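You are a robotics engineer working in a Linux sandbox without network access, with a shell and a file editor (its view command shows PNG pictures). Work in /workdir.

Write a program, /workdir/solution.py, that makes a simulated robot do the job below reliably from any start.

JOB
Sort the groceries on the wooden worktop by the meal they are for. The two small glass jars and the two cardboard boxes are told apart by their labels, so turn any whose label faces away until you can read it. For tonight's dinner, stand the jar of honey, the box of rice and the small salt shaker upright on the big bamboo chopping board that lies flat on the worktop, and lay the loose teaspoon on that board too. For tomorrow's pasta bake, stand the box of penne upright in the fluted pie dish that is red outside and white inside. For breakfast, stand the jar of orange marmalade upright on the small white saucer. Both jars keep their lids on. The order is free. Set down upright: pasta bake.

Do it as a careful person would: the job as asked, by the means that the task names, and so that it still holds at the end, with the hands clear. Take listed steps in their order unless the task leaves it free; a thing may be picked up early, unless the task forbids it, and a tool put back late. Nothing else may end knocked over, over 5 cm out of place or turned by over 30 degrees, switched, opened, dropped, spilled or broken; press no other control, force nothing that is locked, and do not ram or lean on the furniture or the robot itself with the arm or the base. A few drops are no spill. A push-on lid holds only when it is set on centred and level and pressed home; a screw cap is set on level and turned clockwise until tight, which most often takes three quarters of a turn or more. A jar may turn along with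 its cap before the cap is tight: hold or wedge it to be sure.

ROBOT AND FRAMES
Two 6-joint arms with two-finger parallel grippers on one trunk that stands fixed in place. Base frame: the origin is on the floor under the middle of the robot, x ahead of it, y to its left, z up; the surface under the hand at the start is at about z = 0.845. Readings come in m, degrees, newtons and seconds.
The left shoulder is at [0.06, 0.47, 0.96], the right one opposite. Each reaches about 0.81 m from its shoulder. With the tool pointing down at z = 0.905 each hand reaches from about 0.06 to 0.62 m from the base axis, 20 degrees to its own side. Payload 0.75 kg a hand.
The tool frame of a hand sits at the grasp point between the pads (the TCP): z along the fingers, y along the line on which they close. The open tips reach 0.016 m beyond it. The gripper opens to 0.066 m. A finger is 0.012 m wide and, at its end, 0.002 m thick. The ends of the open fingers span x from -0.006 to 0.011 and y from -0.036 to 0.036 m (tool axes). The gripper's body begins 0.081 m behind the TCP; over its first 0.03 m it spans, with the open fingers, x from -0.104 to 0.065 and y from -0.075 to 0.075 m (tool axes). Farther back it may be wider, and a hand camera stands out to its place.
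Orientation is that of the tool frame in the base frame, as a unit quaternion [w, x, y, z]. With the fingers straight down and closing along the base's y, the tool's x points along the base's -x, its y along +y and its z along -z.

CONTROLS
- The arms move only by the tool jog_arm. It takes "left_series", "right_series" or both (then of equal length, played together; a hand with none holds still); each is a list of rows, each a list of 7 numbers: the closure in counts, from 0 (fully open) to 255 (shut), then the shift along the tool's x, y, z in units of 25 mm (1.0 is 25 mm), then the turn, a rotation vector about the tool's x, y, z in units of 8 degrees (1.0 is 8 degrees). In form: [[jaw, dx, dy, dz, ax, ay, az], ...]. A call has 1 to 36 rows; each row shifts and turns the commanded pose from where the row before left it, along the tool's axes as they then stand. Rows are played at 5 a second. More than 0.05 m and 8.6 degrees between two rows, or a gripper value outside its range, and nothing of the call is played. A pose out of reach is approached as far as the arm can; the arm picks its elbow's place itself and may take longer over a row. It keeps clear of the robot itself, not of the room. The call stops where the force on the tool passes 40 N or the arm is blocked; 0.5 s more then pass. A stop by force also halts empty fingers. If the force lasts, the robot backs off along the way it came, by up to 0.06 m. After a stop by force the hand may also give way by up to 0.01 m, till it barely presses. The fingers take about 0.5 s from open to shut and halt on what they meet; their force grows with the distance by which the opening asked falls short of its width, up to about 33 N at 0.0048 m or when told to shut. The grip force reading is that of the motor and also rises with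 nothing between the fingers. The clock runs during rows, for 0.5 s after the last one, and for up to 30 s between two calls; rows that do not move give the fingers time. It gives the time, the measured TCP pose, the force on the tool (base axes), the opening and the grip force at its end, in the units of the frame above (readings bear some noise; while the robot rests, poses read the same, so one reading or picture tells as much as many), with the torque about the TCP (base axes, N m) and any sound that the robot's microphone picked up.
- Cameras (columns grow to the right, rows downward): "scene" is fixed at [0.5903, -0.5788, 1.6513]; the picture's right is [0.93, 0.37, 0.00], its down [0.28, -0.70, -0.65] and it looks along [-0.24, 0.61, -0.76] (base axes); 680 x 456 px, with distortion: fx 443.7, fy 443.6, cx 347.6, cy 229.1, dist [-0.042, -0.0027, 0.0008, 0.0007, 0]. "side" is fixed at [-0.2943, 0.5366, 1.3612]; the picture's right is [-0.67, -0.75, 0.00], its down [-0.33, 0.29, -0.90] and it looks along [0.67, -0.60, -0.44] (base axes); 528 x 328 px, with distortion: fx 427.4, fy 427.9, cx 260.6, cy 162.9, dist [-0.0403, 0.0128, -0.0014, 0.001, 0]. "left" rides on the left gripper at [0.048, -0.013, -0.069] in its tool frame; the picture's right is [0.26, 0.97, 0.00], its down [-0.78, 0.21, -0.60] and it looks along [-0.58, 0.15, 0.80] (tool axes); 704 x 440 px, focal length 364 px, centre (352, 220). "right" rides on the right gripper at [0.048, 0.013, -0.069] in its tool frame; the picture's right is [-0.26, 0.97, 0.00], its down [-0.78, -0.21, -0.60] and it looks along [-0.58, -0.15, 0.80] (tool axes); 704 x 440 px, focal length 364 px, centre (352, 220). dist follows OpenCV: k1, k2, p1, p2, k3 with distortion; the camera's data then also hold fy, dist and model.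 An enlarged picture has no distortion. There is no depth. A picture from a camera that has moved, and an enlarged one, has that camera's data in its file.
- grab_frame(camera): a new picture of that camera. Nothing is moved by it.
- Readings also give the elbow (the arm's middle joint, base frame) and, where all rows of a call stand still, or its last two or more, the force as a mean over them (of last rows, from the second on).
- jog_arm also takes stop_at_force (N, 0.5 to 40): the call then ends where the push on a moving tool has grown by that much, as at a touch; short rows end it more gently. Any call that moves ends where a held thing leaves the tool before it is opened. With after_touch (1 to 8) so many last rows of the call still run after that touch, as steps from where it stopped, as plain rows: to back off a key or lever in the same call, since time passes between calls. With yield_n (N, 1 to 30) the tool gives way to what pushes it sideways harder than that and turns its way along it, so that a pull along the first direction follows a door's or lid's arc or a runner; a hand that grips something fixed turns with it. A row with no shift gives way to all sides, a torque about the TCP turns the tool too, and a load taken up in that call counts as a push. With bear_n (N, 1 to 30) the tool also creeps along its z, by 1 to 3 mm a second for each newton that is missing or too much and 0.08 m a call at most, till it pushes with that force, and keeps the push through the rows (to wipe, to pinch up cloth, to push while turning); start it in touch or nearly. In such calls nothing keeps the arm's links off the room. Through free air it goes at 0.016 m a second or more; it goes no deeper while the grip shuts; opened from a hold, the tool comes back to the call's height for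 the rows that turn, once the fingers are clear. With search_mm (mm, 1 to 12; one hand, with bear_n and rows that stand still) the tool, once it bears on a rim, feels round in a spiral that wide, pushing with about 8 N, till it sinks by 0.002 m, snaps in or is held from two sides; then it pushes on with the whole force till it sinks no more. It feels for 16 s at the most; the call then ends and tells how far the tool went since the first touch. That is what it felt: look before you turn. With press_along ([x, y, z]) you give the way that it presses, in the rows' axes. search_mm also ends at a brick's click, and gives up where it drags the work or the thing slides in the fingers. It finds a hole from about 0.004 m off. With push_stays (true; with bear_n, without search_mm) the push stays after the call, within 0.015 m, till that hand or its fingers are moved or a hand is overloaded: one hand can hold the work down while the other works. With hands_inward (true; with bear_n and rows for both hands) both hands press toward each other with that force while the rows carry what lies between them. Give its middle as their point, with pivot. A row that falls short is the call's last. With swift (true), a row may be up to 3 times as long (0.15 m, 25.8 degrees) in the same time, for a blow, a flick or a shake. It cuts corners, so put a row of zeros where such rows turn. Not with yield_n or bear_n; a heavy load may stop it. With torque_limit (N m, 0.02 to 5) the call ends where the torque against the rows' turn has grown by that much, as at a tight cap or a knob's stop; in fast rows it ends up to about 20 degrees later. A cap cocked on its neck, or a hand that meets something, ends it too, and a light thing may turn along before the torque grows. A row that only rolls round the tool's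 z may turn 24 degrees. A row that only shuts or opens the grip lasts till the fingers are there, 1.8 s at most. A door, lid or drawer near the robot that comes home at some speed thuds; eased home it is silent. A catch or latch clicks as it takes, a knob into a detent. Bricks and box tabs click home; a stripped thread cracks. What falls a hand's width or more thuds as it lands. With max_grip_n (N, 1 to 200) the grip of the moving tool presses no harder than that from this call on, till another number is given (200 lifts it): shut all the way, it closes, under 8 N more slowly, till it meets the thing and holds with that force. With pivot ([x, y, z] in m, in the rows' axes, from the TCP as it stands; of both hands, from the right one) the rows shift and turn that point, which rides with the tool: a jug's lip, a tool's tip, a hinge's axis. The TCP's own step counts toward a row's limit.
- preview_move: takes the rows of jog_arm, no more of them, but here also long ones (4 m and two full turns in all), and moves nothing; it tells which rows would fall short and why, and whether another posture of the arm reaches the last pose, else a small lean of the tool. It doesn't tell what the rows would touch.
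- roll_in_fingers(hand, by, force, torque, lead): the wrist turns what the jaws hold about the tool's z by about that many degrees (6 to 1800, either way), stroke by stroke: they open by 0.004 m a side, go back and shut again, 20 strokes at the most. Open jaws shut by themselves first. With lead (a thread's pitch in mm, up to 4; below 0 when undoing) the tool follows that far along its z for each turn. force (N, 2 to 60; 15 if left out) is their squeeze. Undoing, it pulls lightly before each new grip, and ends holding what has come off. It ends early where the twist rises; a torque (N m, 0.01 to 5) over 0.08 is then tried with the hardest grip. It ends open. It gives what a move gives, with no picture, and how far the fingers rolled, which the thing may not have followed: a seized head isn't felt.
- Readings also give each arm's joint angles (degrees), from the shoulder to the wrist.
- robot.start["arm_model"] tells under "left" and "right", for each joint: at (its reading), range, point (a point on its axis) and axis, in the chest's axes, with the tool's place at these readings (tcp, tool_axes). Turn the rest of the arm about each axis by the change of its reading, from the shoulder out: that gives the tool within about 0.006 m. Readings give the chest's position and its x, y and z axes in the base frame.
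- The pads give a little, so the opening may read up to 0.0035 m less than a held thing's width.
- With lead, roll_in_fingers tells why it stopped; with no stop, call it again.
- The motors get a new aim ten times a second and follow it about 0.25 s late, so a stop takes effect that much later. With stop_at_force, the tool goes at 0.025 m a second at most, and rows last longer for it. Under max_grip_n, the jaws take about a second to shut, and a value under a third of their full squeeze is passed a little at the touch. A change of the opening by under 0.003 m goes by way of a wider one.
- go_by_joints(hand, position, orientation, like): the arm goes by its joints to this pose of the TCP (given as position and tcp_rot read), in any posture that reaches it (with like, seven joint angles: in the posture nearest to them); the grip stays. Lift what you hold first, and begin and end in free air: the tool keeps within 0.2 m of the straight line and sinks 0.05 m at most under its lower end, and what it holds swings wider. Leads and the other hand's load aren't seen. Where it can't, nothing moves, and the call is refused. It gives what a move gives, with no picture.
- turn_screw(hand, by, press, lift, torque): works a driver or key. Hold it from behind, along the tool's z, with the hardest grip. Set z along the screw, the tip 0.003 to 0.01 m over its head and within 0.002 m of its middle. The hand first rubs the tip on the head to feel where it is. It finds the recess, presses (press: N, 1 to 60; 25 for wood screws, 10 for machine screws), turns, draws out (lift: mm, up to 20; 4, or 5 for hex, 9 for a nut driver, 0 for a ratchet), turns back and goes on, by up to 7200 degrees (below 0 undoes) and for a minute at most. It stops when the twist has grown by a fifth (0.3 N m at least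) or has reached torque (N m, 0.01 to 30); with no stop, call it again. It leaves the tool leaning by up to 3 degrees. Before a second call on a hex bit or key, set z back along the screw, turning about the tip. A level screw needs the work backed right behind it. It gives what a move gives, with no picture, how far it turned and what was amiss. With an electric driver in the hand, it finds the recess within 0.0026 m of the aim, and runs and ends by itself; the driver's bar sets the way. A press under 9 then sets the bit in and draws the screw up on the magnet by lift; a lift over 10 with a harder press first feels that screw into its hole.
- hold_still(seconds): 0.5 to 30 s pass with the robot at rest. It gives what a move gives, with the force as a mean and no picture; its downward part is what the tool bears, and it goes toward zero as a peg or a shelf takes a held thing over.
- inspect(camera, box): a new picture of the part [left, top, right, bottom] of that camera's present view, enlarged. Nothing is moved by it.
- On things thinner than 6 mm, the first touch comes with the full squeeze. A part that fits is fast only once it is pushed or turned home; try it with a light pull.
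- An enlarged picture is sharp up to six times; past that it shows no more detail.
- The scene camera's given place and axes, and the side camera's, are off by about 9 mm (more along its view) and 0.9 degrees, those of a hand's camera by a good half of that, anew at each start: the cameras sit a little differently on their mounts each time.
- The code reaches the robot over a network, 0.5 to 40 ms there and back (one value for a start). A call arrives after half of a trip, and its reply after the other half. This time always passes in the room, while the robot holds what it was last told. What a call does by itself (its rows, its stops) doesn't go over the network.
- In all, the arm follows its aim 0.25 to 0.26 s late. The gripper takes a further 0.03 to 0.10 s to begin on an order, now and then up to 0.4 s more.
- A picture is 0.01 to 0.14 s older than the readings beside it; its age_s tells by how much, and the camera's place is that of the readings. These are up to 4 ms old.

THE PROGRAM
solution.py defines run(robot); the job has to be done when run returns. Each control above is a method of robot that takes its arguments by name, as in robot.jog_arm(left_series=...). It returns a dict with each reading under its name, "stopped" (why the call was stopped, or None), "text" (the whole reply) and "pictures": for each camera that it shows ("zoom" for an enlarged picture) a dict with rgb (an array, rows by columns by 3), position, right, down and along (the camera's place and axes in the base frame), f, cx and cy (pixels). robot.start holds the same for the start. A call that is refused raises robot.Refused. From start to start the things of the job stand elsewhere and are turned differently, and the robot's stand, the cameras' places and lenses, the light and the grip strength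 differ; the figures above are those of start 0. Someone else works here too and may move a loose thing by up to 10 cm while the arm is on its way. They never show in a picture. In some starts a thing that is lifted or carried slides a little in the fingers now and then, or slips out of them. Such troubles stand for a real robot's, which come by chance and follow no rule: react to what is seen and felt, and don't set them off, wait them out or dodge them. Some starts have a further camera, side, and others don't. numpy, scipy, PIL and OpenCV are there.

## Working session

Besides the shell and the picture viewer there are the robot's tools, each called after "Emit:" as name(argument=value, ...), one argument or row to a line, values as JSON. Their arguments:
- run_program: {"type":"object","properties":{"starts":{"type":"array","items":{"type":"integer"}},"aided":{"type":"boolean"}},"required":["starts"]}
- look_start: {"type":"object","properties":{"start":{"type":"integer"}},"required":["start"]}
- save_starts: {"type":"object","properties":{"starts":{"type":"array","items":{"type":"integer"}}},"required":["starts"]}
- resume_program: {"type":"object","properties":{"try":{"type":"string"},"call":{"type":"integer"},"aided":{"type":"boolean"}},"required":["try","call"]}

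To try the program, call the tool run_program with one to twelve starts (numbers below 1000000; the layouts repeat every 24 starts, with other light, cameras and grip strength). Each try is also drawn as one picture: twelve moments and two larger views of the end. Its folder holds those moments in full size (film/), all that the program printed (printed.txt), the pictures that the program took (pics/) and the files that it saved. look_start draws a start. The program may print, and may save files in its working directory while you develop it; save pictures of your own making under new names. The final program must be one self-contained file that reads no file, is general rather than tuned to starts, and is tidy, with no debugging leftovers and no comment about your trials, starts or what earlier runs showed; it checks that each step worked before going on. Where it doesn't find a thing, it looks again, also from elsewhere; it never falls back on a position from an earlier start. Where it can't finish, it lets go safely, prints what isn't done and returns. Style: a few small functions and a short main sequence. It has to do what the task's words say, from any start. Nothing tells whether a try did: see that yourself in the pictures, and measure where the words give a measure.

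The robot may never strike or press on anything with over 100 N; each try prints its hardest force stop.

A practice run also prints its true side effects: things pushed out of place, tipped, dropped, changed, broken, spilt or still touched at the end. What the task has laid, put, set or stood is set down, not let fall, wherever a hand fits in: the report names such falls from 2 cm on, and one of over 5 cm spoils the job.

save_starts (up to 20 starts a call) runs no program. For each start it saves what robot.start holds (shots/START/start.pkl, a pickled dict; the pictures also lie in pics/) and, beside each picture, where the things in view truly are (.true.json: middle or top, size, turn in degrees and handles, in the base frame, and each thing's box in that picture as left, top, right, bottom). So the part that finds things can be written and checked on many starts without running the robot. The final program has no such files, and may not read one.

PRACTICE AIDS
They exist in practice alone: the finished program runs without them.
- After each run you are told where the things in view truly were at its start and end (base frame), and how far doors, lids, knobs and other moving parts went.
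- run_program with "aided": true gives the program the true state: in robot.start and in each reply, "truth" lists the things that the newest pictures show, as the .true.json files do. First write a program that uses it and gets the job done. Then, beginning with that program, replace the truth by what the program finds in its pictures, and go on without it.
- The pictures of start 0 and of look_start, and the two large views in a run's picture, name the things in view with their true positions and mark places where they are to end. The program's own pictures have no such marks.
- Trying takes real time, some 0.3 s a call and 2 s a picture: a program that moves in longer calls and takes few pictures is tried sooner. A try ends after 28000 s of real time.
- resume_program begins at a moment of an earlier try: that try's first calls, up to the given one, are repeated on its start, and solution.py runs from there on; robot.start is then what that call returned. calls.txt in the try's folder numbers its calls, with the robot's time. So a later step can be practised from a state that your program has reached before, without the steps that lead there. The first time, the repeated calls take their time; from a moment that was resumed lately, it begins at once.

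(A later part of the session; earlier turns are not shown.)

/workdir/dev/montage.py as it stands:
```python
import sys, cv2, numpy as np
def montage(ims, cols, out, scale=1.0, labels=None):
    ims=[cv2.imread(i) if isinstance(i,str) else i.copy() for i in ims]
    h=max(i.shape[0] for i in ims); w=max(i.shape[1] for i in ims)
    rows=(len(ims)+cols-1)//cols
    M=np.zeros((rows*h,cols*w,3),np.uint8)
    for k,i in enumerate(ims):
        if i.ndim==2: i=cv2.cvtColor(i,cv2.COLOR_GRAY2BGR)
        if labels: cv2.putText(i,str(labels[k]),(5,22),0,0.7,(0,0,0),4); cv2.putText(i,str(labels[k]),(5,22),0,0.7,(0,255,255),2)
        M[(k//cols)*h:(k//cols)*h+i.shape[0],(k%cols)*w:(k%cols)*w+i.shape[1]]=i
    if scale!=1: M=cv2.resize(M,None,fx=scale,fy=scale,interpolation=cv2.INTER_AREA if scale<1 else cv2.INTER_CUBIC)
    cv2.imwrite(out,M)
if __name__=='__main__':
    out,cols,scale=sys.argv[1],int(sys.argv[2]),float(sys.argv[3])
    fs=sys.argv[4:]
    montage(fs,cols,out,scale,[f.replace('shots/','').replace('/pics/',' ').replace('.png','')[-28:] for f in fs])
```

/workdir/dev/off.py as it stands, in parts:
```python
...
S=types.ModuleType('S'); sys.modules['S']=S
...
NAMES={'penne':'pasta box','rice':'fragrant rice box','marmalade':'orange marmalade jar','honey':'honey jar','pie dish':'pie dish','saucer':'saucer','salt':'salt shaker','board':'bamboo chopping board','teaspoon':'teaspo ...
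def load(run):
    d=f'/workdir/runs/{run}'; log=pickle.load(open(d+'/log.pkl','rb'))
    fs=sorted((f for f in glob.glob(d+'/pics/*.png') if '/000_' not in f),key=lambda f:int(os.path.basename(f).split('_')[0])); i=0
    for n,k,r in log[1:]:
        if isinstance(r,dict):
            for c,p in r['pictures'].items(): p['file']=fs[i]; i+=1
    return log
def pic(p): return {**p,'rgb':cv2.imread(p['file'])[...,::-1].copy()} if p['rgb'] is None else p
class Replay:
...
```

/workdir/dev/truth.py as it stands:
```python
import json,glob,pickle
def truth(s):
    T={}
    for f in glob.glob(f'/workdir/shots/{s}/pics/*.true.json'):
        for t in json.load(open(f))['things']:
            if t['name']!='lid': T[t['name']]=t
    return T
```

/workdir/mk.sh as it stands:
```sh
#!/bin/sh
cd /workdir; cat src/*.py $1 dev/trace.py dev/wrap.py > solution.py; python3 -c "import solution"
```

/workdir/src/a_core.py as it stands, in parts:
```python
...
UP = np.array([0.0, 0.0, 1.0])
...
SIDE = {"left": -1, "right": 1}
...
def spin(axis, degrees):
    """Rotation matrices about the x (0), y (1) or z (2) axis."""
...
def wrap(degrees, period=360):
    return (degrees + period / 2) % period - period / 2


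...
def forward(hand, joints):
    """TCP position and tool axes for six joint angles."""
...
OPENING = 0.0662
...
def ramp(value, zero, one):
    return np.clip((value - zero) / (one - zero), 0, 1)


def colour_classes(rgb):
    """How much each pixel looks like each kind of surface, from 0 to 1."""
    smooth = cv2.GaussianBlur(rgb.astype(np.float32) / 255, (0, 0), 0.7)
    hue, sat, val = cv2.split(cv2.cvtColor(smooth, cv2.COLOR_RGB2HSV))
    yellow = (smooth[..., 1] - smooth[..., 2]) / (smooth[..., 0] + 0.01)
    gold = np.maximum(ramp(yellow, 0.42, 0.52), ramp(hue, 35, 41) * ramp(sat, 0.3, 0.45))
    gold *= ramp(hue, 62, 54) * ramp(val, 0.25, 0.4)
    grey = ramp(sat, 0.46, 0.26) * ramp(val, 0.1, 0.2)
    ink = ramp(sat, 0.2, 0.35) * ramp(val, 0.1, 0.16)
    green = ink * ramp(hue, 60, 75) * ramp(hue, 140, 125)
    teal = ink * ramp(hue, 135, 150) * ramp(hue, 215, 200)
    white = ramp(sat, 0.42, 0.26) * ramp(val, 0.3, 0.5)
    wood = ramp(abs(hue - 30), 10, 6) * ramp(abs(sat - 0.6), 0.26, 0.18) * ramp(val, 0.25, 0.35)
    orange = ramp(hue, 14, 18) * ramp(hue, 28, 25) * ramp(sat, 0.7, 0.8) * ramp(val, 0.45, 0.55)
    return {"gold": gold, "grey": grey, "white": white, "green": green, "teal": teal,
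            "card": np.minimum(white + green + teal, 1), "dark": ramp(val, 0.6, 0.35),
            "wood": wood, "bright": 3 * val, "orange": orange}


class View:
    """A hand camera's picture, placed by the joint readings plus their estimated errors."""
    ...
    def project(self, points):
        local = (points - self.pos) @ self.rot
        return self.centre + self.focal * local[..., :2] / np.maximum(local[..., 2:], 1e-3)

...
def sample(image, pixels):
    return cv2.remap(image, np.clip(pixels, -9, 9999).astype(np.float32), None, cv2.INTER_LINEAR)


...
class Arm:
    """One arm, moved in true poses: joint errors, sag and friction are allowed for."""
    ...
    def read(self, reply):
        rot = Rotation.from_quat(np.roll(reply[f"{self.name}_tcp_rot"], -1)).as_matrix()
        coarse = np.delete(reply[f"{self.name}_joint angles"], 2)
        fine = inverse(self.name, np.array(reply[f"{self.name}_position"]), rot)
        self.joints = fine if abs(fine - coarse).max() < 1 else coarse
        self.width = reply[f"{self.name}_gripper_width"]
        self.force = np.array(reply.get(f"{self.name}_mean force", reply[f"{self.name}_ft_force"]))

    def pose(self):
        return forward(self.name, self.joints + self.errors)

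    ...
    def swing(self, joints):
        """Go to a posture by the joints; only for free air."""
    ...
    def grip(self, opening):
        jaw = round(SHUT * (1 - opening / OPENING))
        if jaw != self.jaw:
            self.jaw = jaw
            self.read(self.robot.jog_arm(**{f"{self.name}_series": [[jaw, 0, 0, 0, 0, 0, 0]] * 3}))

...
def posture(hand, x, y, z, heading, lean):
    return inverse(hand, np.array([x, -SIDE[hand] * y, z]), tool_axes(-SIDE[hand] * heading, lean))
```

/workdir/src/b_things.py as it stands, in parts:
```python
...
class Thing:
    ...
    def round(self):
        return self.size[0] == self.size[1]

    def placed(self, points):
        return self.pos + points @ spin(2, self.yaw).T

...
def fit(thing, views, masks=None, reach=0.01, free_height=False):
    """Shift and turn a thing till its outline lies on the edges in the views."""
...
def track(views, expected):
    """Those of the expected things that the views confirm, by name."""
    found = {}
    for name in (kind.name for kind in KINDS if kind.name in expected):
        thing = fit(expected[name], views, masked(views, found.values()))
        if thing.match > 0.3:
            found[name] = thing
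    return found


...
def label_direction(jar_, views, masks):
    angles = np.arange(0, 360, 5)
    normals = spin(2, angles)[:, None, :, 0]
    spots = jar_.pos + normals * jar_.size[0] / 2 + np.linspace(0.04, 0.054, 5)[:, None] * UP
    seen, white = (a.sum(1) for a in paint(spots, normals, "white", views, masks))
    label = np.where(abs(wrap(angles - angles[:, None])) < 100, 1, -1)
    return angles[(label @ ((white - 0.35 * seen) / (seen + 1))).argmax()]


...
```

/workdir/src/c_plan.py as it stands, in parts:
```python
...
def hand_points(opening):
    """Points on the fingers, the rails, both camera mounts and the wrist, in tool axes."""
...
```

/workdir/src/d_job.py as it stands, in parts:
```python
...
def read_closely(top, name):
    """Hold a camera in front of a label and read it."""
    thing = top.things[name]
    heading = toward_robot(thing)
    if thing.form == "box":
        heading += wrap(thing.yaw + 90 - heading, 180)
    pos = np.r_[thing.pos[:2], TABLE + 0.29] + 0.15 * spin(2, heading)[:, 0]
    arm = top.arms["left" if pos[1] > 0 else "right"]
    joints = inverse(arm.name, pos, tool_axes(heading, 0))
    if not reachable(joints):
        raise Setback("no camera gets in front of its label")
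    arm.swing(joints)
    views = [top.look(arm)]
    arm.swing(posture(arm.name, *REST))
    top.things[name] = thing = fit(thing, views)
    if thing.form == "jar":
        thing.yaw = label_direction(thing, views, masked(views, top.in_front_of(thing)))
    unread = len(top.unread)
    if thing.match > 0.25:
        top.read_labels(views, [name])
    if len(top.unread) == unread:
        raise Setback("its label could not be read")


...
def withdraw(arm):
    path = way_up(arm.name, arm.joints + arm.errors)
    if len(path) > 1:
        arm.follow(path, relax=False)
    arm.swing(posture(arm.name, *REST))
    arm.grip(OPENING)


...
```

Emit:
run_program(
  starts=[0,1,2,3,4,5],
  aided=true,
)

```text
start 0: the program ran to its end; ended at 705 s after 469 calls; force stops 0; side effects: none; picture: runs/011_start0/film.png
truly, at the start (base frame, m): honey jar middle [0.346, 0.219, 0.893], turned -96.0 degrees; bamboo chopping board middle [0.59, 0.22, 0.854], turned -90.0 degrees; fragrant rice box middle [0.336, 0.334, 0.93], turned -77.0 degrees; salt shaker middle [0.341, 0.06, 0.889], turned -16.0 degrees; teaspoon middle [0.239, 0.139, 0.852], turned -67.0 degrees; pasta box middle [0.433, -0.104, 0.94], turned 92.0 degrees; pie dish middle [0.622, -0.107, 0.867], turned 179.0 degrees; orange marmalade jar middle [0.293, -0.242, 0.896], turned 141.0 degrees; saucer middle [0.272, -0.069, 0.855], turned -7.0 degrees; lid middle [0.346, 0.219, 0.937], turned -96.0 degrees; lid middle [0.293, -0.242, 0.944], turned 141.0 degrees; sponge middle [0.52, -0.32, 0.861]; egg middle [0.3, 0.61, 0.866], turned -90.0 degrees
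truly, at the end (base frame, m): honey jar middle [0.542, 0.282, 0.911], turned -95.0 degrees; bamboo chopping board middle [0.59, 0.22, 0.854], turned -90.0 degrees; fragrant rice box middle [0.644, 0.216, 0.948], turned -45.0 degrees; salt shaker middle [0.547, 0.155, 0.907], turned -15.0 degrees; teaspoon middle [0.448, 0.195, 0.87], turned 90.0 degrees; pasta box middle [0.622, -0.108, 0.947], turned 59.0 degrees; pie dish middle [0.622, -0.107, 0.867], turned 179.0 degrees; orange marmalade jar middle [0.288, -0.242, 0.896], turned -125.0 degrees; saucer middle [0.272, -0.069, 0.855], turned -7.0 degrees; spray bottle trigger middle [0.515, -0.458, 1.07], turned to -0.0 degrees (shut 0.0, open 20.0); lid middle [0.288, -0.242, 0.944], turned -125.0 degrees; spray bottle middle [0.55, -0.47, 0.98], turned -20.0 degrees; lid middle [0.542, 0.282, 0.955], turned -95.0 degrees
truly, parts that move: spray bottle trigger turns from 0 (shut) to 20 (open) degrees: -0 at the start, -0 to -0 on the way, -0 at the end; left double base unit door turns from 0 (shut) to 108 (open) degrees: 0 at the start, 0 to 0 on the way, 0 at the end
marmalade: its label could not be read
marmalade: its label could not be read
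marmalade: its label could not be read
marmalade: its label could not be read
marmalade: its label could not be read
Not done: marmalade on the saucer
real s 876 cpu 102

start 1: the program ran to its end; ended at 612 s after 412 calls; force stops 0; side effects: none; picture: runs/011_start1/film.png
truly, at the start (base frame, m): honey jar middle [0.343, 0.193, 0.893], turned 170.0 degrees; bamboo chopping board middle [0.59, 0.22, 0.854], turned -90.0 degrees; fragrant rice box middle [0.389, 0.41, 0.93], turned -145.0 degrees; salt shaker middle [0.422, 0.065, 0.889], turned 4.0 degrees; teaspoon middle [0.258, 0.261, 0.852], turned 81.0 degrees; pasta box middle [0.42, -0.11, 0.94], turned -90.0 degrees; pie dish middle [0.636, -0.073, 0.867], turned -175.0 degrees; orange marmalade jar middle [0.256, -0.16, 0.896], turned -78.0 degrees; saucer middle [0.3, 0.0, 0.855], turned -90.0 degrees; lid middle [0.343, 0.193, 0.937], turned 170.0 degrees; lid middle [0.256, -0.16, 0.944], turned -78.0 degrees; egg middle [0.3, 0.61, 0.866], turned -90.0 degrees; sponge middle [0.52, -0.32, 0.861]
truly, at the end (base frame, m): honey jar middle [0.544, 0.279, 0.911], turned -69.0 degrees; bamboo chopping board middle [0.59, 0.22, 0.854], turned -90.0 degrees; fragrant rice box middle [0.649, 0.222, 0.948], turned 180.0 degrees; salt shaker middle [0.546, 0.159, 0.907], turned 4.0 degrees; teaspoon middle [0.448, 0.194, 0.87], turned 90.0 degrees; pasta box middle [0.636, -0.075, 0.947], turned -136.0 degrees; pie dish middle [0.636, -0.073, 0.867], turned -175.0 degrees; orange marmalade jar middle [0.256, -0.16, 0.896], turned -78.0 degrees; saucer middle [0.3, 0.0, 0.855], turned -90.0 degrees; spray bottle trigger middle [0.515, -0.458, 1.07], turned to -0.0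 degrees (shut 0.0, open 20.0); spray bottle middle [0.55, -0.47, 0.98], turned -20.0 degrees; lid middle [0.544, 0.279, 0.955], turned -69.0 degrees
truly, parts that move: spray bottle trigger turns from 0 (shut) to 20 (open) degrees: -0 at the start, -0 to -0 on the way, -0 at the end; top drawer slides from 0 (shut) to 475 (open) mm: 0 at the start, 0 to 0 on the way, 0 at the end; kitchen scale tare button slides from 0 (shut) to 2 (open) mm: -0 at the start, -0 to -0 on the way, -0 at the end; left double base unit door turns from 0 (shut) to 108 (open) degrees: 0 at the start, 0 to 0 on the way, 0 at the end
marmalade: its label could not be read
marmalade: its label could not be read
marmalade: its label could not be read
marmalade: its label could not be read
marmalade: its label could not be read
marmalade: its label could not be read
Not done: marmalade on the saucer
real s 732 cpu 98

start 2: the program ran to its end; ended at 637 s after 418 calls; force stops 0; side effects: none; picture: runs/011_start2/film.png
truly, at the start (base frame, m): honey jar middle [0.33, 0.2, 0.893], turned 15.0 degrees; bamboo chopping board middle [0.59, 0.22, 0.854], turned -90.0 degrees; fragrant rice box middle [0.323, 0.305, 0.93], turned 16.0 degrees; salt shaker middle [0.39, 0.0, 0.889], turned -100.0 degrees; teaspoon middle [0.246, 0.18, 0.852], turned -101.0 degrees; pasta box middle [0.426, -0.155, 0.94], turned 97.0 degrees; pie dish middle [0.61, -0.11, 0.867], turned -90.0 degrees; orange marmalade jar middle [0.268, -0.247, 0.896], turned -83.0 degrees; saucer middle [0.266, 0.015, 0.855], turned -4.0 degrees; lid middle [0.33, 0.2, 0.937], turned 15.0 degrees; lid middle [0.268, -0.247, 0.944], turned -83.0 degrees; sponge middle [0.52, -0.32, 0.861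]
truly, at the end (base frame, m): honey jar middle [0.33, 0.2, 0.893], turned 15.0 degrees; bamboo chopping board middle [0.59, 0.22, 0.854], turned -90.0 degrees; fragrant rice box middle [0.652, 0.221, 0.948], turned 0.0 degrees; salt shaker middle [0.547, 0.159, 0.907], turned -85.0 degrees; teaspoon middle [0.467, 0.191, 0.87], turned 92.0 degrees; pasta box middle [0.614, -0.105, 0.947], turned 45.0 degrees; pie dish middle [0.61, -0.11, 0.867], turned -90.0 degrees; orange marmalade jar middle [0.268, -0.247, 0.896], turned -83.0 degrees; saucer middle [0.266, 0.015, 0.855], turned -4.0 degrees; spray bottle trigger middle [0.516, -0.457, 1.07], turned to -0.0 degrees (shut 0.0, open 20.0); spray bottle middle [0.55, -0.47, 0.98], turned -20.0 degrees; lid middle [0.268, -0.247, 0.944], turned -83.0 degrees; lid middle [0.33, 0.2, 0.937], turned 15.0 degrees
truly, parts that move: spray bottle trigger turns from 0 (shut) to 20 (open) degrees: -0 at the start, -0 to -0 on the way, -0 at the end; left double base unit door turns from 0 (shut) to 108 (open) degrees: 0 at the start, 0 to 0 on the way, 0 at the end
marmalade: it is not where it was seen
marmalade: it is not where it was seen
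marmalade: it is not where it was seen
marmalade: it is not where it was seen
marmalade: it is not where it was seen
Not done: marmalade on the saucer, honey on the board
real s 735 cpu 92

start 3: the program ran to its end; ended at 688 s after 449 calls; force stops 0; side effects: none; picture: runs/011_start3/film.png
truly, at the start (base frame, m): honey jar middle [0.36, 0.2, 0.893], turned -90.0 degrees; bamboo chopping board middle [0.59, 0.22, 0.854], turned -90.0 degrees; fragrant rice box middle [0.309, 0.375, 0.93], turned 48.0 degrees; salt shaker middle [0.356, 0.125, 0.889], turned 66.0 degrees; teaspoon middle [0.236, 0.174, 0.852], turned 87.0 degrees; pasta box middle [0.432, -0.017, 0.94], turned -106.0 degrees; pie dish middle [0.64, -0.11, 0.867], turned -180.0 degrees; orange marmalade jar middle [0.266, -0.167, 0.896], turned -16.0 degrees; saucer middle [0.3, 0.0, 0.855], turned -90.0 degrees; lid middle [0.36, 0.2, 0.937], turned -90.0 degrees; spray bottle trigger middle [0.516, -0.457, 1.07], turned to -0.0 degrees (shut 0.0, open 20.0); spray bottle middle [0.55, -0.47, 0.98], turned -20.0 degrees; lid middle [0.266, -0.167, 0.944], turned -16.0 degrees; egg middle [0.3, 0.61, 0.866], turned -90.0 degrees; sponge middle [0.52, -0.32, 0.861]
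truly, at the end (base frame, m): honey jar middle [0.544, 0.276, 0.911], turned -75.0 degrees; bamboo chopping board middle [0.59, 0.22, 0.854], turned -90.0 degrees; fragrant rice box middle [0.651, 0.225, 0.948], turned 1.0 degrees; salt shaker middle [0.549, 0.157, 0.907], turned 66.0 degrees; teaspoon middle [0.447, 0.195, 0.87], turned 91.0 degrees; pasta box middle [0.641, -0.111, 0.947], turned -120.0 degrees; pie dish middle [0.64, -0.11, 0.867], turned -180.0 degrees; orange marmalade jar middle [0.263, -0.172, 0.896], turned -102.0 degrees; saucer middle [0.3, 0.0, 0.855], turned -90.0 degrees; spray bottle trigger middle [0.516, -0.457, 1.07], turned to -0.0 degrees (shut 0.0, open 20.0); spray bottle middle [0.55, -0.47, 0.98], turned -20.0 degrees; lid middle [0.544, 0.276, 0.955], turned -75.0 degrees
truly, parts that move: spray bottle trigger turns from 0 (shut) to 20 (open) degrees: -0 at the start, -0 to -0 on the way, -0 at the end; kitchen scale tare button slides from 0 (shut) to 2 (open) mm: -0 at the start, -0 to -0 on the way, -0 at the end; top drawer slides from 0 (shut) to 475 (open) mm: 0 at the start, 0 to 0 on the way, 0 at the end; left double base unit door turns from 0 (shut) to 108 (open) degrees: 0 at the start, 0 to 0 on the way, 0 at the end
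marmalade: its label could not be read
marmalade: its label could not be read
marmalade: its label could not be read
marmalade: its label could not be read
marmalade: its label could not be read
Not done: marmalade on the saucer
real s 849 cpu 85

start 4: the program ran to its end; ended at 691 s after 479 calls; force stops 0; side effects: none; picture: runs/011_start4/film.png
truly, at the start (base frame, m): honey jar middle [0.357, 0.111, 0.893], turned 0.0 degrees; bamboo chopping board middle [0.59, 0.17, 0.854], turned -90.0 degrees; fragrant rice box middle [0.312, 0.311, 0.93], turned 59.0 degrees; salt shaker middle [0.447, -0.033, 0.889], turned -180.0 degrees; teaspoon middle [0.253, 0.115, 0.852], turned 101.0 degrees; pasta box middle [0.42, -0.16, 0.94], turned -90.0 degrees; pie dish middle [0.61, -0.16, 0.867], turned -90.0 degrees; orange marmalade jar middle [0.285, -0.281, 0.896], turned 8.0 degrees; saucer middle [0.3, -0.05, 0.855], turned -90.0 degrees; lid middle [0.357, 0.111, 0.937], turned 0.0 degrees; lid middle [0.285, -0.281, 0.944], turned 8.0 degrees; egg middle [0.3, 0.56, 0.866], turned -90.0 degrees
truly, at the end (base frame, m): honey jar middle [0.542, 0.234, 0.911], turned -79.0 degrees; bamboo chopping board middle [0.59, 0.17, 0.854], turned -90.0 degrees; fragrant rice box middle [0.65, 0.172, 0.948], turned -15.0 degrees; salt shaker middle [0.544, 0.105, 0.907], turned -168.0 degrees; teaspoon middle [0.447, 0.145, 0.87], turned 87.0 degrees; pasta box middle [0.613, -0.157, 0.947], turned -136.0 degrees; pie dish middle [0.61, -0.16, 0.867], turned -90.0 degrees; orange marmalade jar middle [0.284, -0.283, 0.896], turned -118.0 degrees; saucer middle [0.3, -0.05, 0.855], turned -90.0 degrees; spray bottle trigger middle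 [0.515, -0.508, 1.07], turned to -0.0 degrees (shut 0.0, open 20.0); lid middle [0.284, -0.283, 0.944], turned -118.0 degrees; spray bottle middle [0.55, -0.52, 0.98], turned -20.0 degrees
truly, parts that move: spray bottle trigger turns from 0 (shut) to 20 (open) degrees: -0 at the start, -0 to -0 on the way, -0 at the end; kitchen scale tare button slides from 0 (shut) to 2 (open) mm: -0 at the start, -0 to -0 on the way, -0 at the end; top drawer slides from 0 (shut) to 475 (open) mm: 0 at the start, 0 to 0 on the way, 0 at the end; left double base unit door turns from 0 (shut) to 108 (open) degrees: 0 at the start, 0 to 0 on the way, 0 at the end
marmalade: its label could not be read
marmalade: its label could not be read
marmalade: its label could not be read
marmalade: its label could not be read
marmalade: its label could not be read
teaspoon: it is not where it was seen
Not done: marmalade on the saucer
real s 861 cpu 92

start 5: the program ran to its end; ended at 414 s after 318 calls; force stops 0; side effects: none; picture: runs/011_start5/film.png
truly, at the start (base frame, m): honey jar middle [0.312, 0.236, 0.893], turned 2.0 degrees; bamboo chopping board middle [0.59, 0.17, 0.854], turned -90.0 degrees; fragrant rice box middle [0.307, 0.375, 0.93], turned 109.0 degrees; salt shaker middle [0.351, 0.067, 0.889], turned 180.0 degrees; teaspoon middle [0.295, 0.11, 0.852], turned -90.0 degrees; pasta box middle [0.419, -0.058, 0.94], turned 87.0 degrees; pie dish middle [0.609, -0.099, 0.867], turned 4.0 degrees; orange marmalade jar middle [0.276, -0.208, 0.896], turned -159.0 degrees; saucer middle [0.3, -0.05, 0.855], turned -90.0 degrees; lid middle [0.312, 0.236, 0.937], turned 2.0 degrees; lid middle [0.276, -0.208, 0.944], turned -159.0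 degrees
truly, at the end (base frame, m): honey jar middle [0.542, 0.231, 0.911], turned -62.0 degrees; bamboo chopping board middle [0.59, 0.17, 0.854], turned -90.0 degrees; fragrant rice box middle [0.649, 0.168, 0.948], turned 136.0 degrees; salt shaker middle [0.548, 0.104, 0.907], turned 179.0 degrees; teaspoon middle [0.446, 0.144, 0.87], turned -90.0 degrees; pasta box middle [0.611, -0.101, 0.947], turned 44.0 degrees; pie dish middle [0.609, -0.099, 0.867], turned 4.0 degrees; orange marmalade jar middle [0.276, -0.208, 0.896], turned -159.0 degrees; saucer middle [0.3, -0.05, 0.855], turned -90.0 degrees; spray bottle trigger middle [0.515, -0.508, 1.07], turned to -0.0 degrees (shut 0.0, open 20.0); spray bottle middle [0.55, -0.52, 0.98], turned -20.0 degrees; lid middle [0.276, -0.208, 0.944], turned -159.0 degrees
truly, parts that move: spray bottle trigger turns from 0 (shut) to 20 (open) degrees: -0 at the start, -0 to -0 on the way, -0 at the end; left double base unit door turns from 0 (shut) to 108 (open) degrees: 0 at the start, 0 to 0 on the way, 0 at the end
marmalade: its label could not be read
marmalade: its label could not be read
marmalade: its label could not be read
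marmalade: its label could not be read
marmalade: its label could not be read
marmalade: its label could not be read
Not done: marmalade on the saucer
real s 599 cpu 68
```

```bash
cd /workdir/runs; for s in 0 1 2 3 4 5; do echo "== $s"; grep -E "LABEL|paint" 011_start$s/trace.txt | head -15 | tr -s ' ' | sed 's/^\[[0-9]* p/[/' | tr '\n' ' '; echo; done; grep -E "FIND|SETB|STOP|fit marm|PLAN" 011_start2/trace.txt | head -14 | cut -c1-250;  grep -E "TRACK|FIND|SETB|STOP|fit tea" 011_start4/trace.txt | tail -12| cut -c1-250; cat 011_start?/trace.txt | grep "TRACK 2" | sed 's/.*MISSING//' | sort | uniq -c
```

```text
== 0
[18] LABELDIR marmalade 18 60 true 51.0 [18] LABELDIR honey 18 175 true 174.0 [18] paint green 164 0.76 [18] paint teal 164 0.00 [18] LABEL penne says penne [18] paint green 84 0.02 [18] paint teal 84 0.55 [18] LABEL rice says rice [18] paint orange 84 0.00 [18] paint white 84 0.82 [18] LABEL honey says honey [54] LABELDIR marmalade 1 110 true 145.0 [54] paint orange 20 0.03 [54] paint white 20 0.04 [54] LABEL marmalade says None 
== 1
[18] LABELDIR marmalade 18 185 true 192.0 [18] LABELDIR honey 18 80 true 80.0 [18] paint green 148 0.75 [18] paint teal 148 0.00 [18] LABEL penne says penne [18] paint green 219 0.03 [18] paint teal 219 0.58 [18] LABEL rice says rice [18] paint orange 57 0.03 [18] paint white 57 0.02 [18] LABEL marmalade says None [19] LABELDIR marmalade 1 120 true 192.0 [19] paint orange 23 0.01 [19] paint white 23 0.15 [19] LABEL marmalade says None 
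== 2
[18] LABELDIR marmalade 18 180 true 187.0 [18] LABELDIR honey 18 280 true 285.0 [18] paint green 109 0.75 [18] paint teal 109 0.00 [18] LABEL penne says penne [18] paint green 260 0.01 [18] paint teal 260 0.26 [18] LABEL rice says rice [18] paint orange 74 0.09 [18] paint white 74 0.01 [18] LABEL marmalade says None [19] LABELDIR marmalade 1 110 true 187.0 [19] paint orange 24 0.02 [19] paint white 24 0.21 [19] LABEL marmalade says honey 
== 3
[18] LABELDIR marmalade 18 245 true 254.0 [18] LABELDIR honey 18 180 true 180.0 [18] paint green 140 0.78 [18] paint teal 140 0.00 [18] LABEL penne says penne [18] paint green 248 0.04 [18] paint teal 248 0.51 [18] LABEL rice says rice [18] paint orange 103 0.00 [18] paint white 103 0.82 [18] LABEL honey says honey [52] LABELDIR marmalade 1 115 true 168.0 [52] paint orange 22 0.02 [52] paint white 22 0.00 [52] LABEL marmalade says None 
== 4
[18] LABELDIR marmalade 18 275 true 278.0 [18] LABELDIR honey 18 270 true 270.0 [18] paint green 111 0.75 [18] paint teal 111 0.00 [18] LABEL penne says penne [18] paint green 168 0.06 [18] paint teal 168 0.38 [18] LABEL rice says rice [52] LABELDIR marmalade 1 105 true 152.0 [52] paint orange 22 0.09 [52] paint white 22 0.02 [52] LABEL marmalade says None [59] LABELDIR marmalade 1 105 true 152.0 [59] paint orange 22 0.15 [59] paint white 22 0.01 
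== 5
[18] LABELDIR marmalade 18 115 true 111.0 [18] LABELDIR honey 18 270 true 272.0 [18] paint green 148 0.78 [18] paint teal 148 0.00 [18] LABEL penne says penne [18] paint green 85 0.01 [18] paint teal 85 0.49 [18] LABEL rice says rice [18] paint orange 295 0.09 [18] paint white 295 0.02 [18] LABEL marmalade says None [19] LABELDIR marmalade 1 115 true 111.0 [19] paint orange 22 0.02 [19] paint white 22 0.04 [19] LABEL marmalade says None 
[58 p18] FIND 18 penne 0.60 e(-5,-2) | rice 0.64 e(-3,-1) | marma 0.51 e(-8,-1) | honey 0.39 e(-6,-2) | pie d 0.77 e(-4,-5) | sauce 0.74 e(-5,-1) | salt 0.68 e(-5,-3) | board 0.50 e(-4,-4) | teasp 0.75 e(-3,-0) MISSING []
[62 p19]   fit marma 0.52 e(-7,-3) shift [ 0.7 -2.   0. ] 0.0 errs [-0.69 -0.75  0.3   1.26  1.71  0.2 ]
[66 p21] PLAN penne 4.6 ('right', 50, 96) [ 0.6058 -0.1145  0.853  45.    ]
[118 p33] FIND 6 penne 0.39 e(-5,-4) | rice 0.64 e(-3,-2) | marma 0.35 e(55,447) | honey 0.59 e(-70,-448) | pie d 0.79 e(-5,-5) | sauce 0.72 e(-5,-1) | salt 0.66 e(-5,-3) | board 0.50 e(-4,-3) | teasp 0.78 e(-3,-0) MISSING []
[118 p33] PLAN rice 3.9 ('left', 50, 16) [0.6462 0.2163 0.863  0.    ]
[165 p44] FIND 6 penne 0.39 e(-5,-4) | rice 0.67 e(-3,-5) | marma 0.36 e(56,439) | honey 0.37 e(-72,-446) | pie d 0.78 e(-5,-5) | sauce 0.74 e(-5,-1) | salt 0.67 e(-5,-3) | board 0.53 e(-4,-3) | teasp 0.78 e(-3,-0) MISSING []
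[165 p44] PLAN marmalade 1.3 ('left', 0, 60) [  0.3243   0.1922   0.845  -19.8723]
[169 p45]   fit marma 0.23 e(62,451) shift [ 5.6 12.1  0. ] 0.0 errs [ 0.39 -0.13  0.34 -0.02 -0.08  3.03]
[172 p46]   fit marma 0.17 e(64,446) shift [ 1.6 -5.   0. ] 0.0 errs [ 0.34 -0.16  0.37  0.08 -0.06  3.03]
[172 p46] SETBACK it is not where it was seen
[194 p52] FIND 6 penne 0.39 e(-5,-4) | rice 0.66 e(-3,-5) | marma 0.36 e(56,439) | honey 0.38 e(-72,-446) | pie d 0.78 e(-5,-5) | sauce 0.75 e(-5,-1) | salt 0.67 e(-5,-3) | board 0.52 e(-4,-3) | teasp 0.77 e(-3,-0) MISSING []
[194 p52] PLAN marmalade 1.3 ('left', 0, 60) [  0.3243   0.1922   0.845  -19.8723]
[198 p53]   fit marma 0.22 e(62,451) shift [ 5.4 12.2  0. ] 0.0 errs [ 0.32 -0.11  0.34  0.12 -0.08  3.  ]
[201 p54]   fit marma 0.16 e(64,446) shift [ 1.9 -5.   0. ] 0.0 errs [ 0.44 -0.13  0.34 -0.06 -0.04  3.15]
[311 p86] FIND 6 penne 0.41 e(7,1) | rice 0.67 e(3,2) | marma 0.50 e(8,-2) | honey 0.48 e(2,-3) | pie d 0.80 e(8,1) | sauce 0.85 e(7,-3) | salt 0.66 e(6,-1) | board 0.51 e(3,1) | teasp 0.81 e(5,-3) MISSING []
[349 p93] TRACK 2 penne 0.32 e(7,1) | rice 0.67 e(4,2) | marma 0.52 e(8,-3) | honey 0.52 e(1,-2) | pie d 0.81 e(8,1) | sauce 0.89 e(7,-3) | salt 0.70 e(6,-1) | board 0.55 e(3,1) | teasp 0.84 e(5,-3) MISSING []
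[357 p96] TRACK 2 penne 0.31 e(7,1) | rice 0.63 e(4,2) | marma 0.54 e(8,-3) | honey 0.53 e(1,-2) | pie d 0.81 e(8,1) | sauce 0.89 e(7,-3) | salt 0.69 e(6,-1) | board 0.53 e(3,1) | teasp 0.82 e(5,-3) MISSING []
[387 p102] TRACK 2 penne 0.31 e(7,1) | rice 0.54 e(4,2) | marma 0.53 e(8,-4) | honey 0.65 e(7,-0) | pie d 0.80 e(8,1) | sauce 0.88 e(7,-3) | salt 0.72 e(6,-0) | board 0.56 e(3,1) | teasp 0.83 e(5,-3) MISSING []
[420 p108] TRACK 2 penne 0.31 e(7,1) | rice 0.51 e(4,2) | marma 0.54 e(8,-4) | honey 0.65 e(7,-0) | pie d 0.79 e(8,1) | sauce 0.89 e(7,-3) | salt 0.73 e(4,2) | board 0.55 e(3,1) | teasp 0.83 e(5,-3) MISSING []
[425 p109]   fit teasp 0.03 e(-92,-2) shift [-14.3  16.7   0. ] 0.2 errs [-1.72  0.19 -0.02  3.27 -0.1   0.28]
[425 p109] SETBACK it is not where it was seen
[434 p111] TRACK 2 penne 0.31 e(7,1) | rice 0.53 e(4,2) | marma 0.56 e(8,-4) | honey 0.65 e(7,-0) | pie d 0.80 e(8,1) | sauce 0.88 e(7,-3) | salt 0.74 e(4,2) | board 0.57 e(3,1) MISSING ['teaspoon']
[448 p115] TRACK 6 penne 0.41 e(7,1) | rice 0.62 e(3,2) | marma 0.54 e(8,-4) | honey 0.51 e(6,-1) | pie d 0.79 e(8,1) | sauce 0.83 e(7,-3) | salt 0.71 e(5,1) | board 0.55 e(3,1) MISSING ['teaspoon']
[448 p115] FIND 6 penne 0.41 e(7,1) | rice 0.62 e(3,2) | marma 0.54 e(8,-4) | honey 0.51 e(6,-1) | pie d 0.79 e(8,1) | sauce 0.83 e(7,-3) | salt 0.71 e(5,1) | board 0.55 e(3,1) | teasp 0.75 e(4,-3) MISSING []
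[453 p116]   fit teasp 0.32 e(4,-2) shift [0.4 1.1 0. ] 0.9 errs [-1.73  0.15 -0.07  3.36 -0.11  0.31]
[479 p120] TRACK 2 penne 0.33 e(7,1) | rice 0.52 e(4,2) | marma 0.51 e(8,-3) | honey 0.64 e(7,0) | pie d 0.80 e(8,1) | sauce 0.90 e(7,-3) | salt 0.73 e(5,1) | board 0.55 e(3,0) | teasp 0.75 e(3,-0) MISSING []
      1  ['penne', 'teaspoon']
     44  ['penne']
      1  ['teaspoon']
     26  []
```

```bash
cd /workdir/dev; cat >> off.py <<'E'
def views_of(run,idx=None):
    """rebuild the Views of a run: picture numbers (1-based) -> View"""
    log=load(run); rb=Replay.__new__(Replay); rb.start=log[0][2]; P=[(i,r) for i,(n,k,r) in enumerate(log) if n=='grab_frame']; out=[]
    for n in idx:
        i,r=P[n-1]; d=r['dev']; arm=S.Arm(rb,d['hand']); arm.eye,arm.errors,arm.width=d['eye'],d['errors'],d['width']
        v=S.View(arm,pic(r['pictures'][d['hand']]),d['q']); v.things={k.name:S.replace(k,pos=d['things'][k.name][0],yaw=d['things'][k.name][1]) for k in S.KINDS if k.name in d['things']}
        v.truth={t['name']:t for t in r.get('truth',[])}; out.append(v)
    return out
def files(run): return [p['file'] for n,k,r in load(run)[1:] if isinstance(r,dict) for p in r['pictures'].values()]
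E
python3 - <<'E'
from off import *
montage([files(f'011_start{s}')[n-1] for s,n in ((0,54),(1,19),(2,19),(3,52),(4,52),(5,19))],3,'/workdir/view/a.jpg',0.9)
E
```

```text
(no output)
```

View /workdir/view/a.jpg

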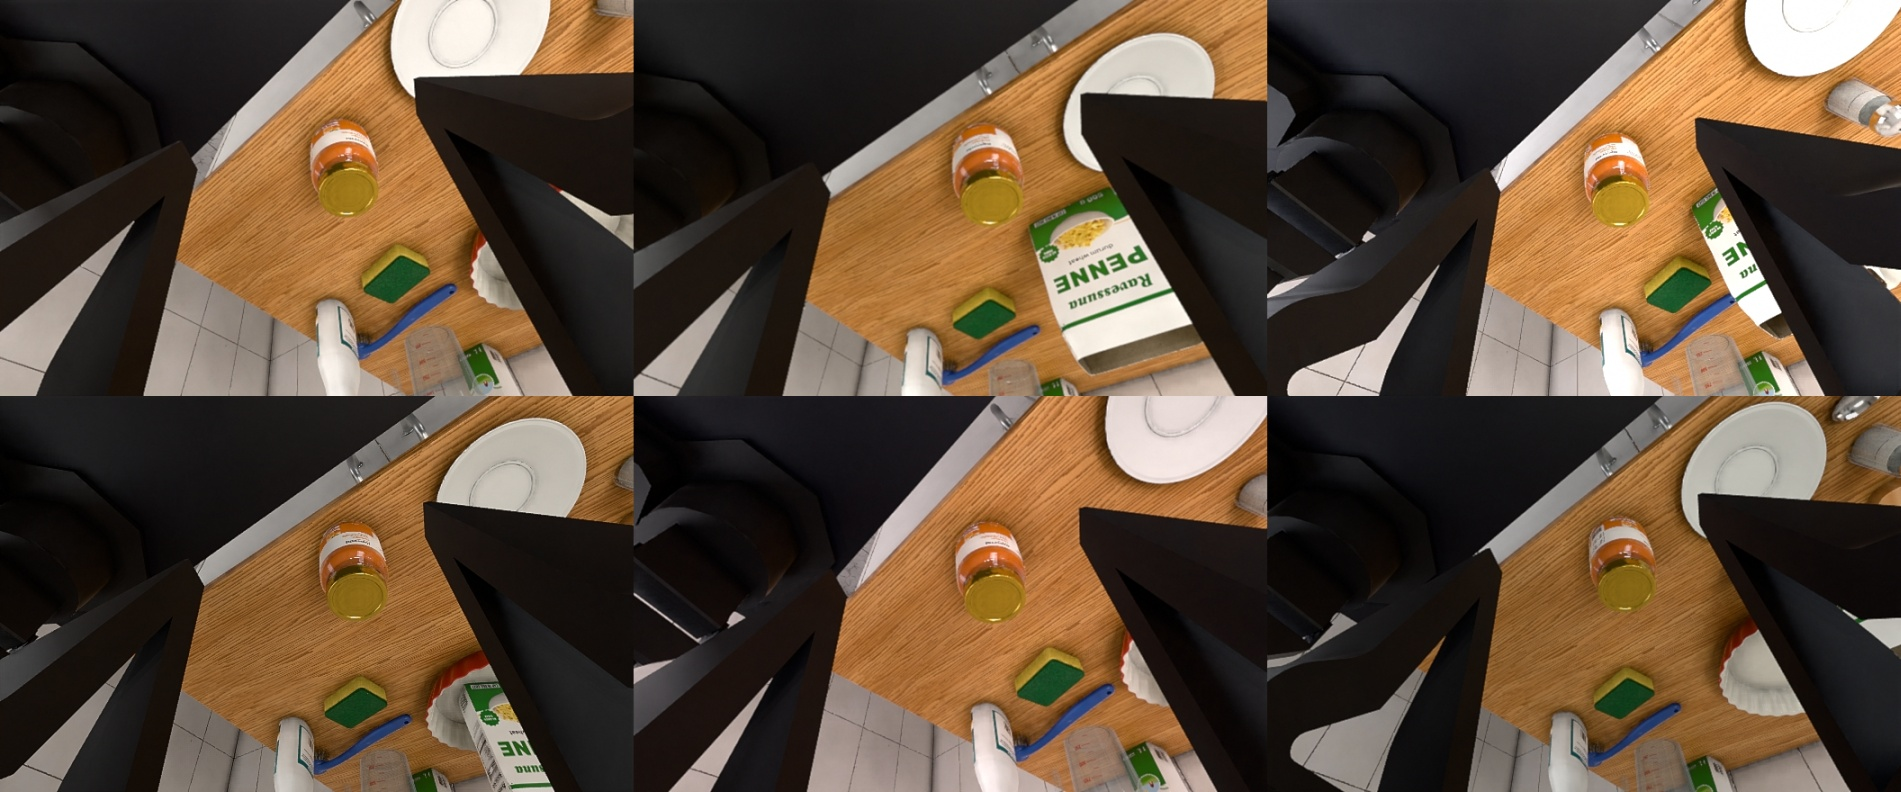

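```bash
cd /workdir/dev; cat > carry.py <<'E'
from off import *
H={k.name:k.size[2] for k in S.KINDS}; H.update(marmalade=.103,honey=.096)
for run in sys.argv[1:]:
    log=load(run); cur=[]; print('==',run)
    def flush():
        if cur: print(cur[0][0][:5],'call',cur[0][4],'foot z',[int(c[1]) for c in cur],'slide',[round(c[2][2]-cur[0][2][2]) for c in cur],'rel z %.0f'%cur[0][2][2],'w',[round(c[3]*1e3,1) for c in cur if c is cur[0] or abs(c[3]-cur[0][3])>3e-4]); cur.clear()
    for i,(n,k,r) in enumerate(log):
        if n!='grab_frame' or 'dev' not in r: continue
        d=r['dev']
        if log[i-1][2][d['hand']+'_grip_force']<5: flush(); continue
        p,R=S.forward(d['hand'],d['q']+d['errors']); T={t['name']:t for t in r['truth']}
        c=[(np.linalg.norm(T[v]['centre']-p),k) for k,v in NAMES.items() if v in T and k in S.GRIPS]
        if not c: continue
        nm=min(c)[1]; ce=np.array(T[NAMES[nm]]['centre'])
        cur.append((nm,(ce[2]-H[nm]/2-.845)*1e3,(ce-p)*1e3,d['width'],i))
    flush()
E
python3 carry.py 011_start{0,1,2,3,4,5}; python3 - <<'E'
from off import *
for s,n in ((0,54),(1,19),(2,19),(3,52),(4,52),(5,19)):
    v=views_of(f'011_start{s}',[n])[0]; t=S.fit(v.things['marmalade'],[v]); t.yaw=v.truth['orange marmalade jar']['yaw']-90
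    hsv=cv2.cvtColor(v.rgb.astype(np.float32)/255,cv2.COLOR_RGB2HSV); N=S.spin(2,np.arange(-40,41,5))[:,None,:,0]
    P=t.placed(N*.036+np.linspace(.014,.03,5)[:,None]*S.UP); c=S.sample(hsv,v.project(P)).reshape(-1,3); print(np.percentile(c,[10,50,90],axis=0).T.round(2).ravel())
E
```

```text
== 011_start0
penne call 67 foot z [66, 68, 36, 26] slide [0, 0, -1, 0] rel z -58 w [54.6]
rice call 116 foot z [39, 38, 40, 40, 40] slide [0, 0, 0, 0, 0] rel z -51 w [46.9]
marma call 169 foot z [18, 20, 22, 22] slide [0, 0, 0, 0] rel z -53 w [58.4]
honey call 336 foot z [37, 35, 37] slide [0, 0, 0] rel z -49 w [58.3]
salt call 379 foot z [34, 42, 38] slide [0, 0, 0] rel z -20 w [35.5]
teasp call 425 foot z [37, 38, 38, 39, 40] slide [0, 0, 0, 0, 0] rel z -9 w [4.9]
== 011_start1
penne call 115 foot z [64, 70, 70, 23] slide [0, -1, -1, -1] rel z -55 w [54.6]
rice call 162 foot z [40, 38, 40, 38] slide [0, 0, 1, 1] rel z -52 w [46.9]
honey call 212 foot z [21, 22, 16, 18] slide [0, 0, 0, -1] rel z -51 w [58.2]
honey call 285 foot z [39, 39, 39] slide [0, 1, 1] rel z -47 w [58.3]
salt call 329 foot z [36, 40, 42] slide [0, 1, 1] rel z -19 w [35.1]
teasp call 376 foot z [38, 39, 37] slide [0, 0, 0] rel z -9 w [4.6]
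== 011_start2
penne call 78 foot z [64, 70, 38, 26] slide [0, -1, 0, 0] rel z -59 w [55.1]
rice call 127 foot z [34, 37, 38, 35] slide [0, 0, 0, -1] rel z -53 w [47.2]
salt call 319 foot z [36, 37, 35] slide [0, 0, -4] rel z -21 w [35.0]
teasp call 366 foot z [73, 147, 148, 146, 146, 148, 107, 36] slide [0, 0, 0, 1, 1, 0, 0, 0] rel z -8 w [5.0, 4.5, 4.5]
== 011_start3
penne call 67 foot z [64, 64, 64, 23] slide [0, 1, 1, 0] rel z -58 w [54.6]
rice call 114 foot z [38, 41, 38, 40, 40] slide [0, 0, 0, 0, 0] rel z -51 w [46.6]
marma call 163 foot z [19, 19, 20] slide [0, 0, 0] rel z -54 w [59.9]
honey call 318 foot z [38, 39, 39] slide [0, 0, 0] rel z -46 w [58.2]
salt call 365 foot z [37, 40, 40] slide [0, 1, 1] rel z -21 w [35.4]
teasp call 411 foot z [38, 39, 40] slide [0, 1, 1] rel z -9 w [5.1]
== 011_start4
penne call 70 foot z [66, 68, 40, 27] slide [0, 0, 0, 0] rel z -58 w [55.1]
rice call 124 foot z [41, 40, 40, 46, 46] slide [0, -1, 0, 0, 0] rel z -49 w [47.0]
marma call 162 foot z [20, 20, 18, 19] slide [0, 0, -1, 0] rel z -54 w [60.2]
honey call 323 foot z [14, 17, 18] slide [0, -1, -1] rel z -52 w [58.4]
honey call 366 foot z [31, 43, 39] slide [0, 0, 0] rel z -47 w [57.3]
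salt call 396 foot z [36, 36, 38] slide [0, -1, -2] rel z -19 w [35.6]
teasp call 458 foot z [35, 41] slide [0, 0] rel z -9 w [4.5]
== 011_start5
penne call 115 foot z [66, 68, 37, 26] slide [0, -1, -1, -1] rel z -58 w [54.9]
rice call 150 foot z [40, 39, 39, 39, 39] slide [0, 0, 1, 0, 0] rel z -51 w [46.8]
honey call 186 foot z [19, 18, 19] slide [0, 0, 0] rel z -50 w [58.2]
honey call 233 foot z [37, 37, 38] slide [0, 0, 0] rel z -48 w [57.4, 57.1]
salt call 262 foot z [37, 39, 39] slide [0, 1, 1] rel z -21 w [35.3]
teasp call 294 foot z [39, 40, 41] slide [0, 0, 1] rel z -8 w [5.4]
[19.03 27.7  29.7   0.38  0.74  0.97  0.66  0.78  0.84]
[24.09 27.96 30.66  0.39  0.65  0.99  0.64  0.69  0.74]
[23.3  27.86 30.16  0.43  0.74  0.98  0.67  0.8   0.87]
[22.92 28.45 30.13  0.43  0.81  0.99  0.51  0.6   0.66]
[15.33 26.01 28.59  0.41  0.8   0.98  0.62  0.72  0.79]
[19.37 26.57 29.48  0.32  0.63  0.88  0.6   0.65  0.74]
```

```bash
cd /workdir; python3 - <<'E'
p='src/a_core.py'; s=open(p).read()
s=s.replace("orange = ramp(hue, 14, 18) * ramp(hue, 28, 25) * ramp(sat, 0.7, 0.8) * ramp(val, 0.45, 0.55)","orange = ramp(abs(hue - 26), 12, 8) * ramp(sat, 0.4, 0.65) * ramp(val, 0.2, 0.3)")
open(p,'w').write(s)
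p='src/b_things.py'; s=open(p).read()
s=s.replace("label = np.where(abs(wrap(angles - angles[:, None])) < 100, 1, -1)","label = np.interp(abs(wrap(angles - angles[:, None])), (0, 90, 110, 180), (1.3, 1, -1, -1.3))")
s=s.replace("        if thing.match > 0.3:\n",'        if thing.match > (0.22 if thing.form == "box" else 0.3):\n')
open(p,'w').write(s)
p='src/d_job.py'; s=open(p).read()
s=s.replace("+ 0.15 * spin(2, heading)","+ 0.19 * spin(2, heading)")
open(p,'w').write(s)
E
cat > dev/t_hand.py <<'E'

def run(robot):
    L,R=[Arm(robot,h) for h in SIDE]
    withdraw(L); withdraw(R); R.swing(posture('right',0.35,0.2,1.27,-90,115))
    ims=[]
    for h,o in ((90,OPENING),(90,0.035),(90,0),(0,0)):
        L.swing(posture('left',0.35,0.25,1.14,h,0)); L.grip(o); R.read(robot.hold_still(seconds=.5))
        v=View(R,robot.grab_frame(camera='right')['pictures']['right'],R.joints); p,rot=L.pose(); u=v.project(p+.1*UP)
        v=View(R,robot.inspect(camera='right',box=[int(u[0]-130),int(max(u[1]-100,0)),int(u[0]+130),int(min(u[1]+100,440))])['pictures']['zoom'],R.joints)
        im=(255*(v.rgb[...,::-1]/255)**.5).astype(np.uint8).copy()
        for q in v.project(p+hand_points(o)@rot.T): cv2.circle(im,(int(q[0]),int(q[1])),3,(0,0,255),-1)
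        ims.append(cv2.resize(im,(780,600)))
    cv2.imwrite('hand.jpg',np.vstack([np.hstack(ims[:2]),np.hstack(ims[2:])]))
E
./mk.sh dev/t_hand.py
```

```text
(no output)
```

Emit:
run_program(
  starts=[0],
  aided=true,
)

```text
start 0: the program ran to its end; ended at 7 s after 5 calls; force stops 0; side effects: none; picture: runs/012_start0/film.png
truly, at the start (base frame, m): honey jar middle [0.346, 0.219, 0.893], turned -96.0 degrees; bamboo chopping board middle [0.59, 0.22, 0.854], turned -90.0 degrees; fragrant rice box middle [0.336, 0.334, 0.93], turned -77.0 degrees; salt shaker middle [0.341, 0.06, 0.889], turned -16.0 degrees; teaspoon middle [0.239, 0.139, 0.852], turned -67.0 degrees; pasta box middle [0.433, -0.104, 0.94], turned 92.0 degrees; pie dish middle [0.622, -0.107, 0.867], turned 179.0 degrees; orange marmalade jar middle [0.293, -0.242, 0.896], turned 141.0 degrees; saucer middle [0.272, -0.069, 0.855], turned -7.0 degrees; lid middle [0.346, 0.219, 0.937], turned -96.0 degrees; lid middle [0.293, -0.242, 0.944], turned 141.0 degrees; sponge middle [0.52, -0.32, 0.861]; egg middle [0.3, 0.61, 0.866], turned -90.0 degrees
truly, at the end (base frame, m): honey jar middle [0.346, 0.219, 0.893], turned -96.0 degrees; bamboo chopping board middle [0.59, 0.22, 0.854], turned -90.0 degrees; fragrant rice box middle [0.336, 0.334, 0.93], turned -77.0 degrees; salt shaker middle [0.341, 0.06, 0.889], turned -16.0 degrees; teaspoon middle [0.239, 0.139, 0.852], turned -67.0 degrees; pasta box middle [0.433, -0.104, 0.94], turned 92.0 degrees; pie dish middle [0.622, -0.107, 0.867], turned 179.0 degrees; orange marmalade jar middle [0.293, -0.242, 0.896], turned 141.0 degrees; saucer middle [0.272, -0.069, 0.855], turned -7.0 degrees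; spray bottle trigger middle [0.515, -0.458, 1.07], turned to -0.0 degrees (shut 0.0, open 20.0); lid middle [0.293, -0.242, 0.944], turned 141.0 degrees; spray bottle middle [0.55, -0.47, 0.98], turned -20.0 degrees; lid middle [0.346, 0.219, 0.937], turned -96.0 degrees
truly, parts that move: spray bottle trigger turns from 0 (shut) to 20 (open) degrees: -0 at the start, -0 to -0 on the way, -0 at the end
Traceback (most recent call last):
  File "solution.py", line 1174, in run
    try: _run(L)
         ~~~~^^^
  File "solution.py", line 1114, in run
    withdraw(L); withdraw(R); R.swing(posture('right',0.35,0.2,1.27,-90,115))
                              ~~~~~~~^^^^^^^^^^^^^^^^^^^^^^^^^^^^^^^^^^^^^^^^
  File "solution.py", line 320, in swing
    reply = self.robot.go_by_joints(
  File "solution.py", line 1162, in f
    try: r=getattr(s._r,n)(**k)
           ~~~~~~~~~~~~~~~^^^^^
Refused: it found no way there; nothing moved

real s 5 cpu 0
```

View /workdir/runs/012_start0/hand.jpg

```text
The path /workdir/runs/012_start0/hand.jpg does not exist. Please provide a valid path.
```

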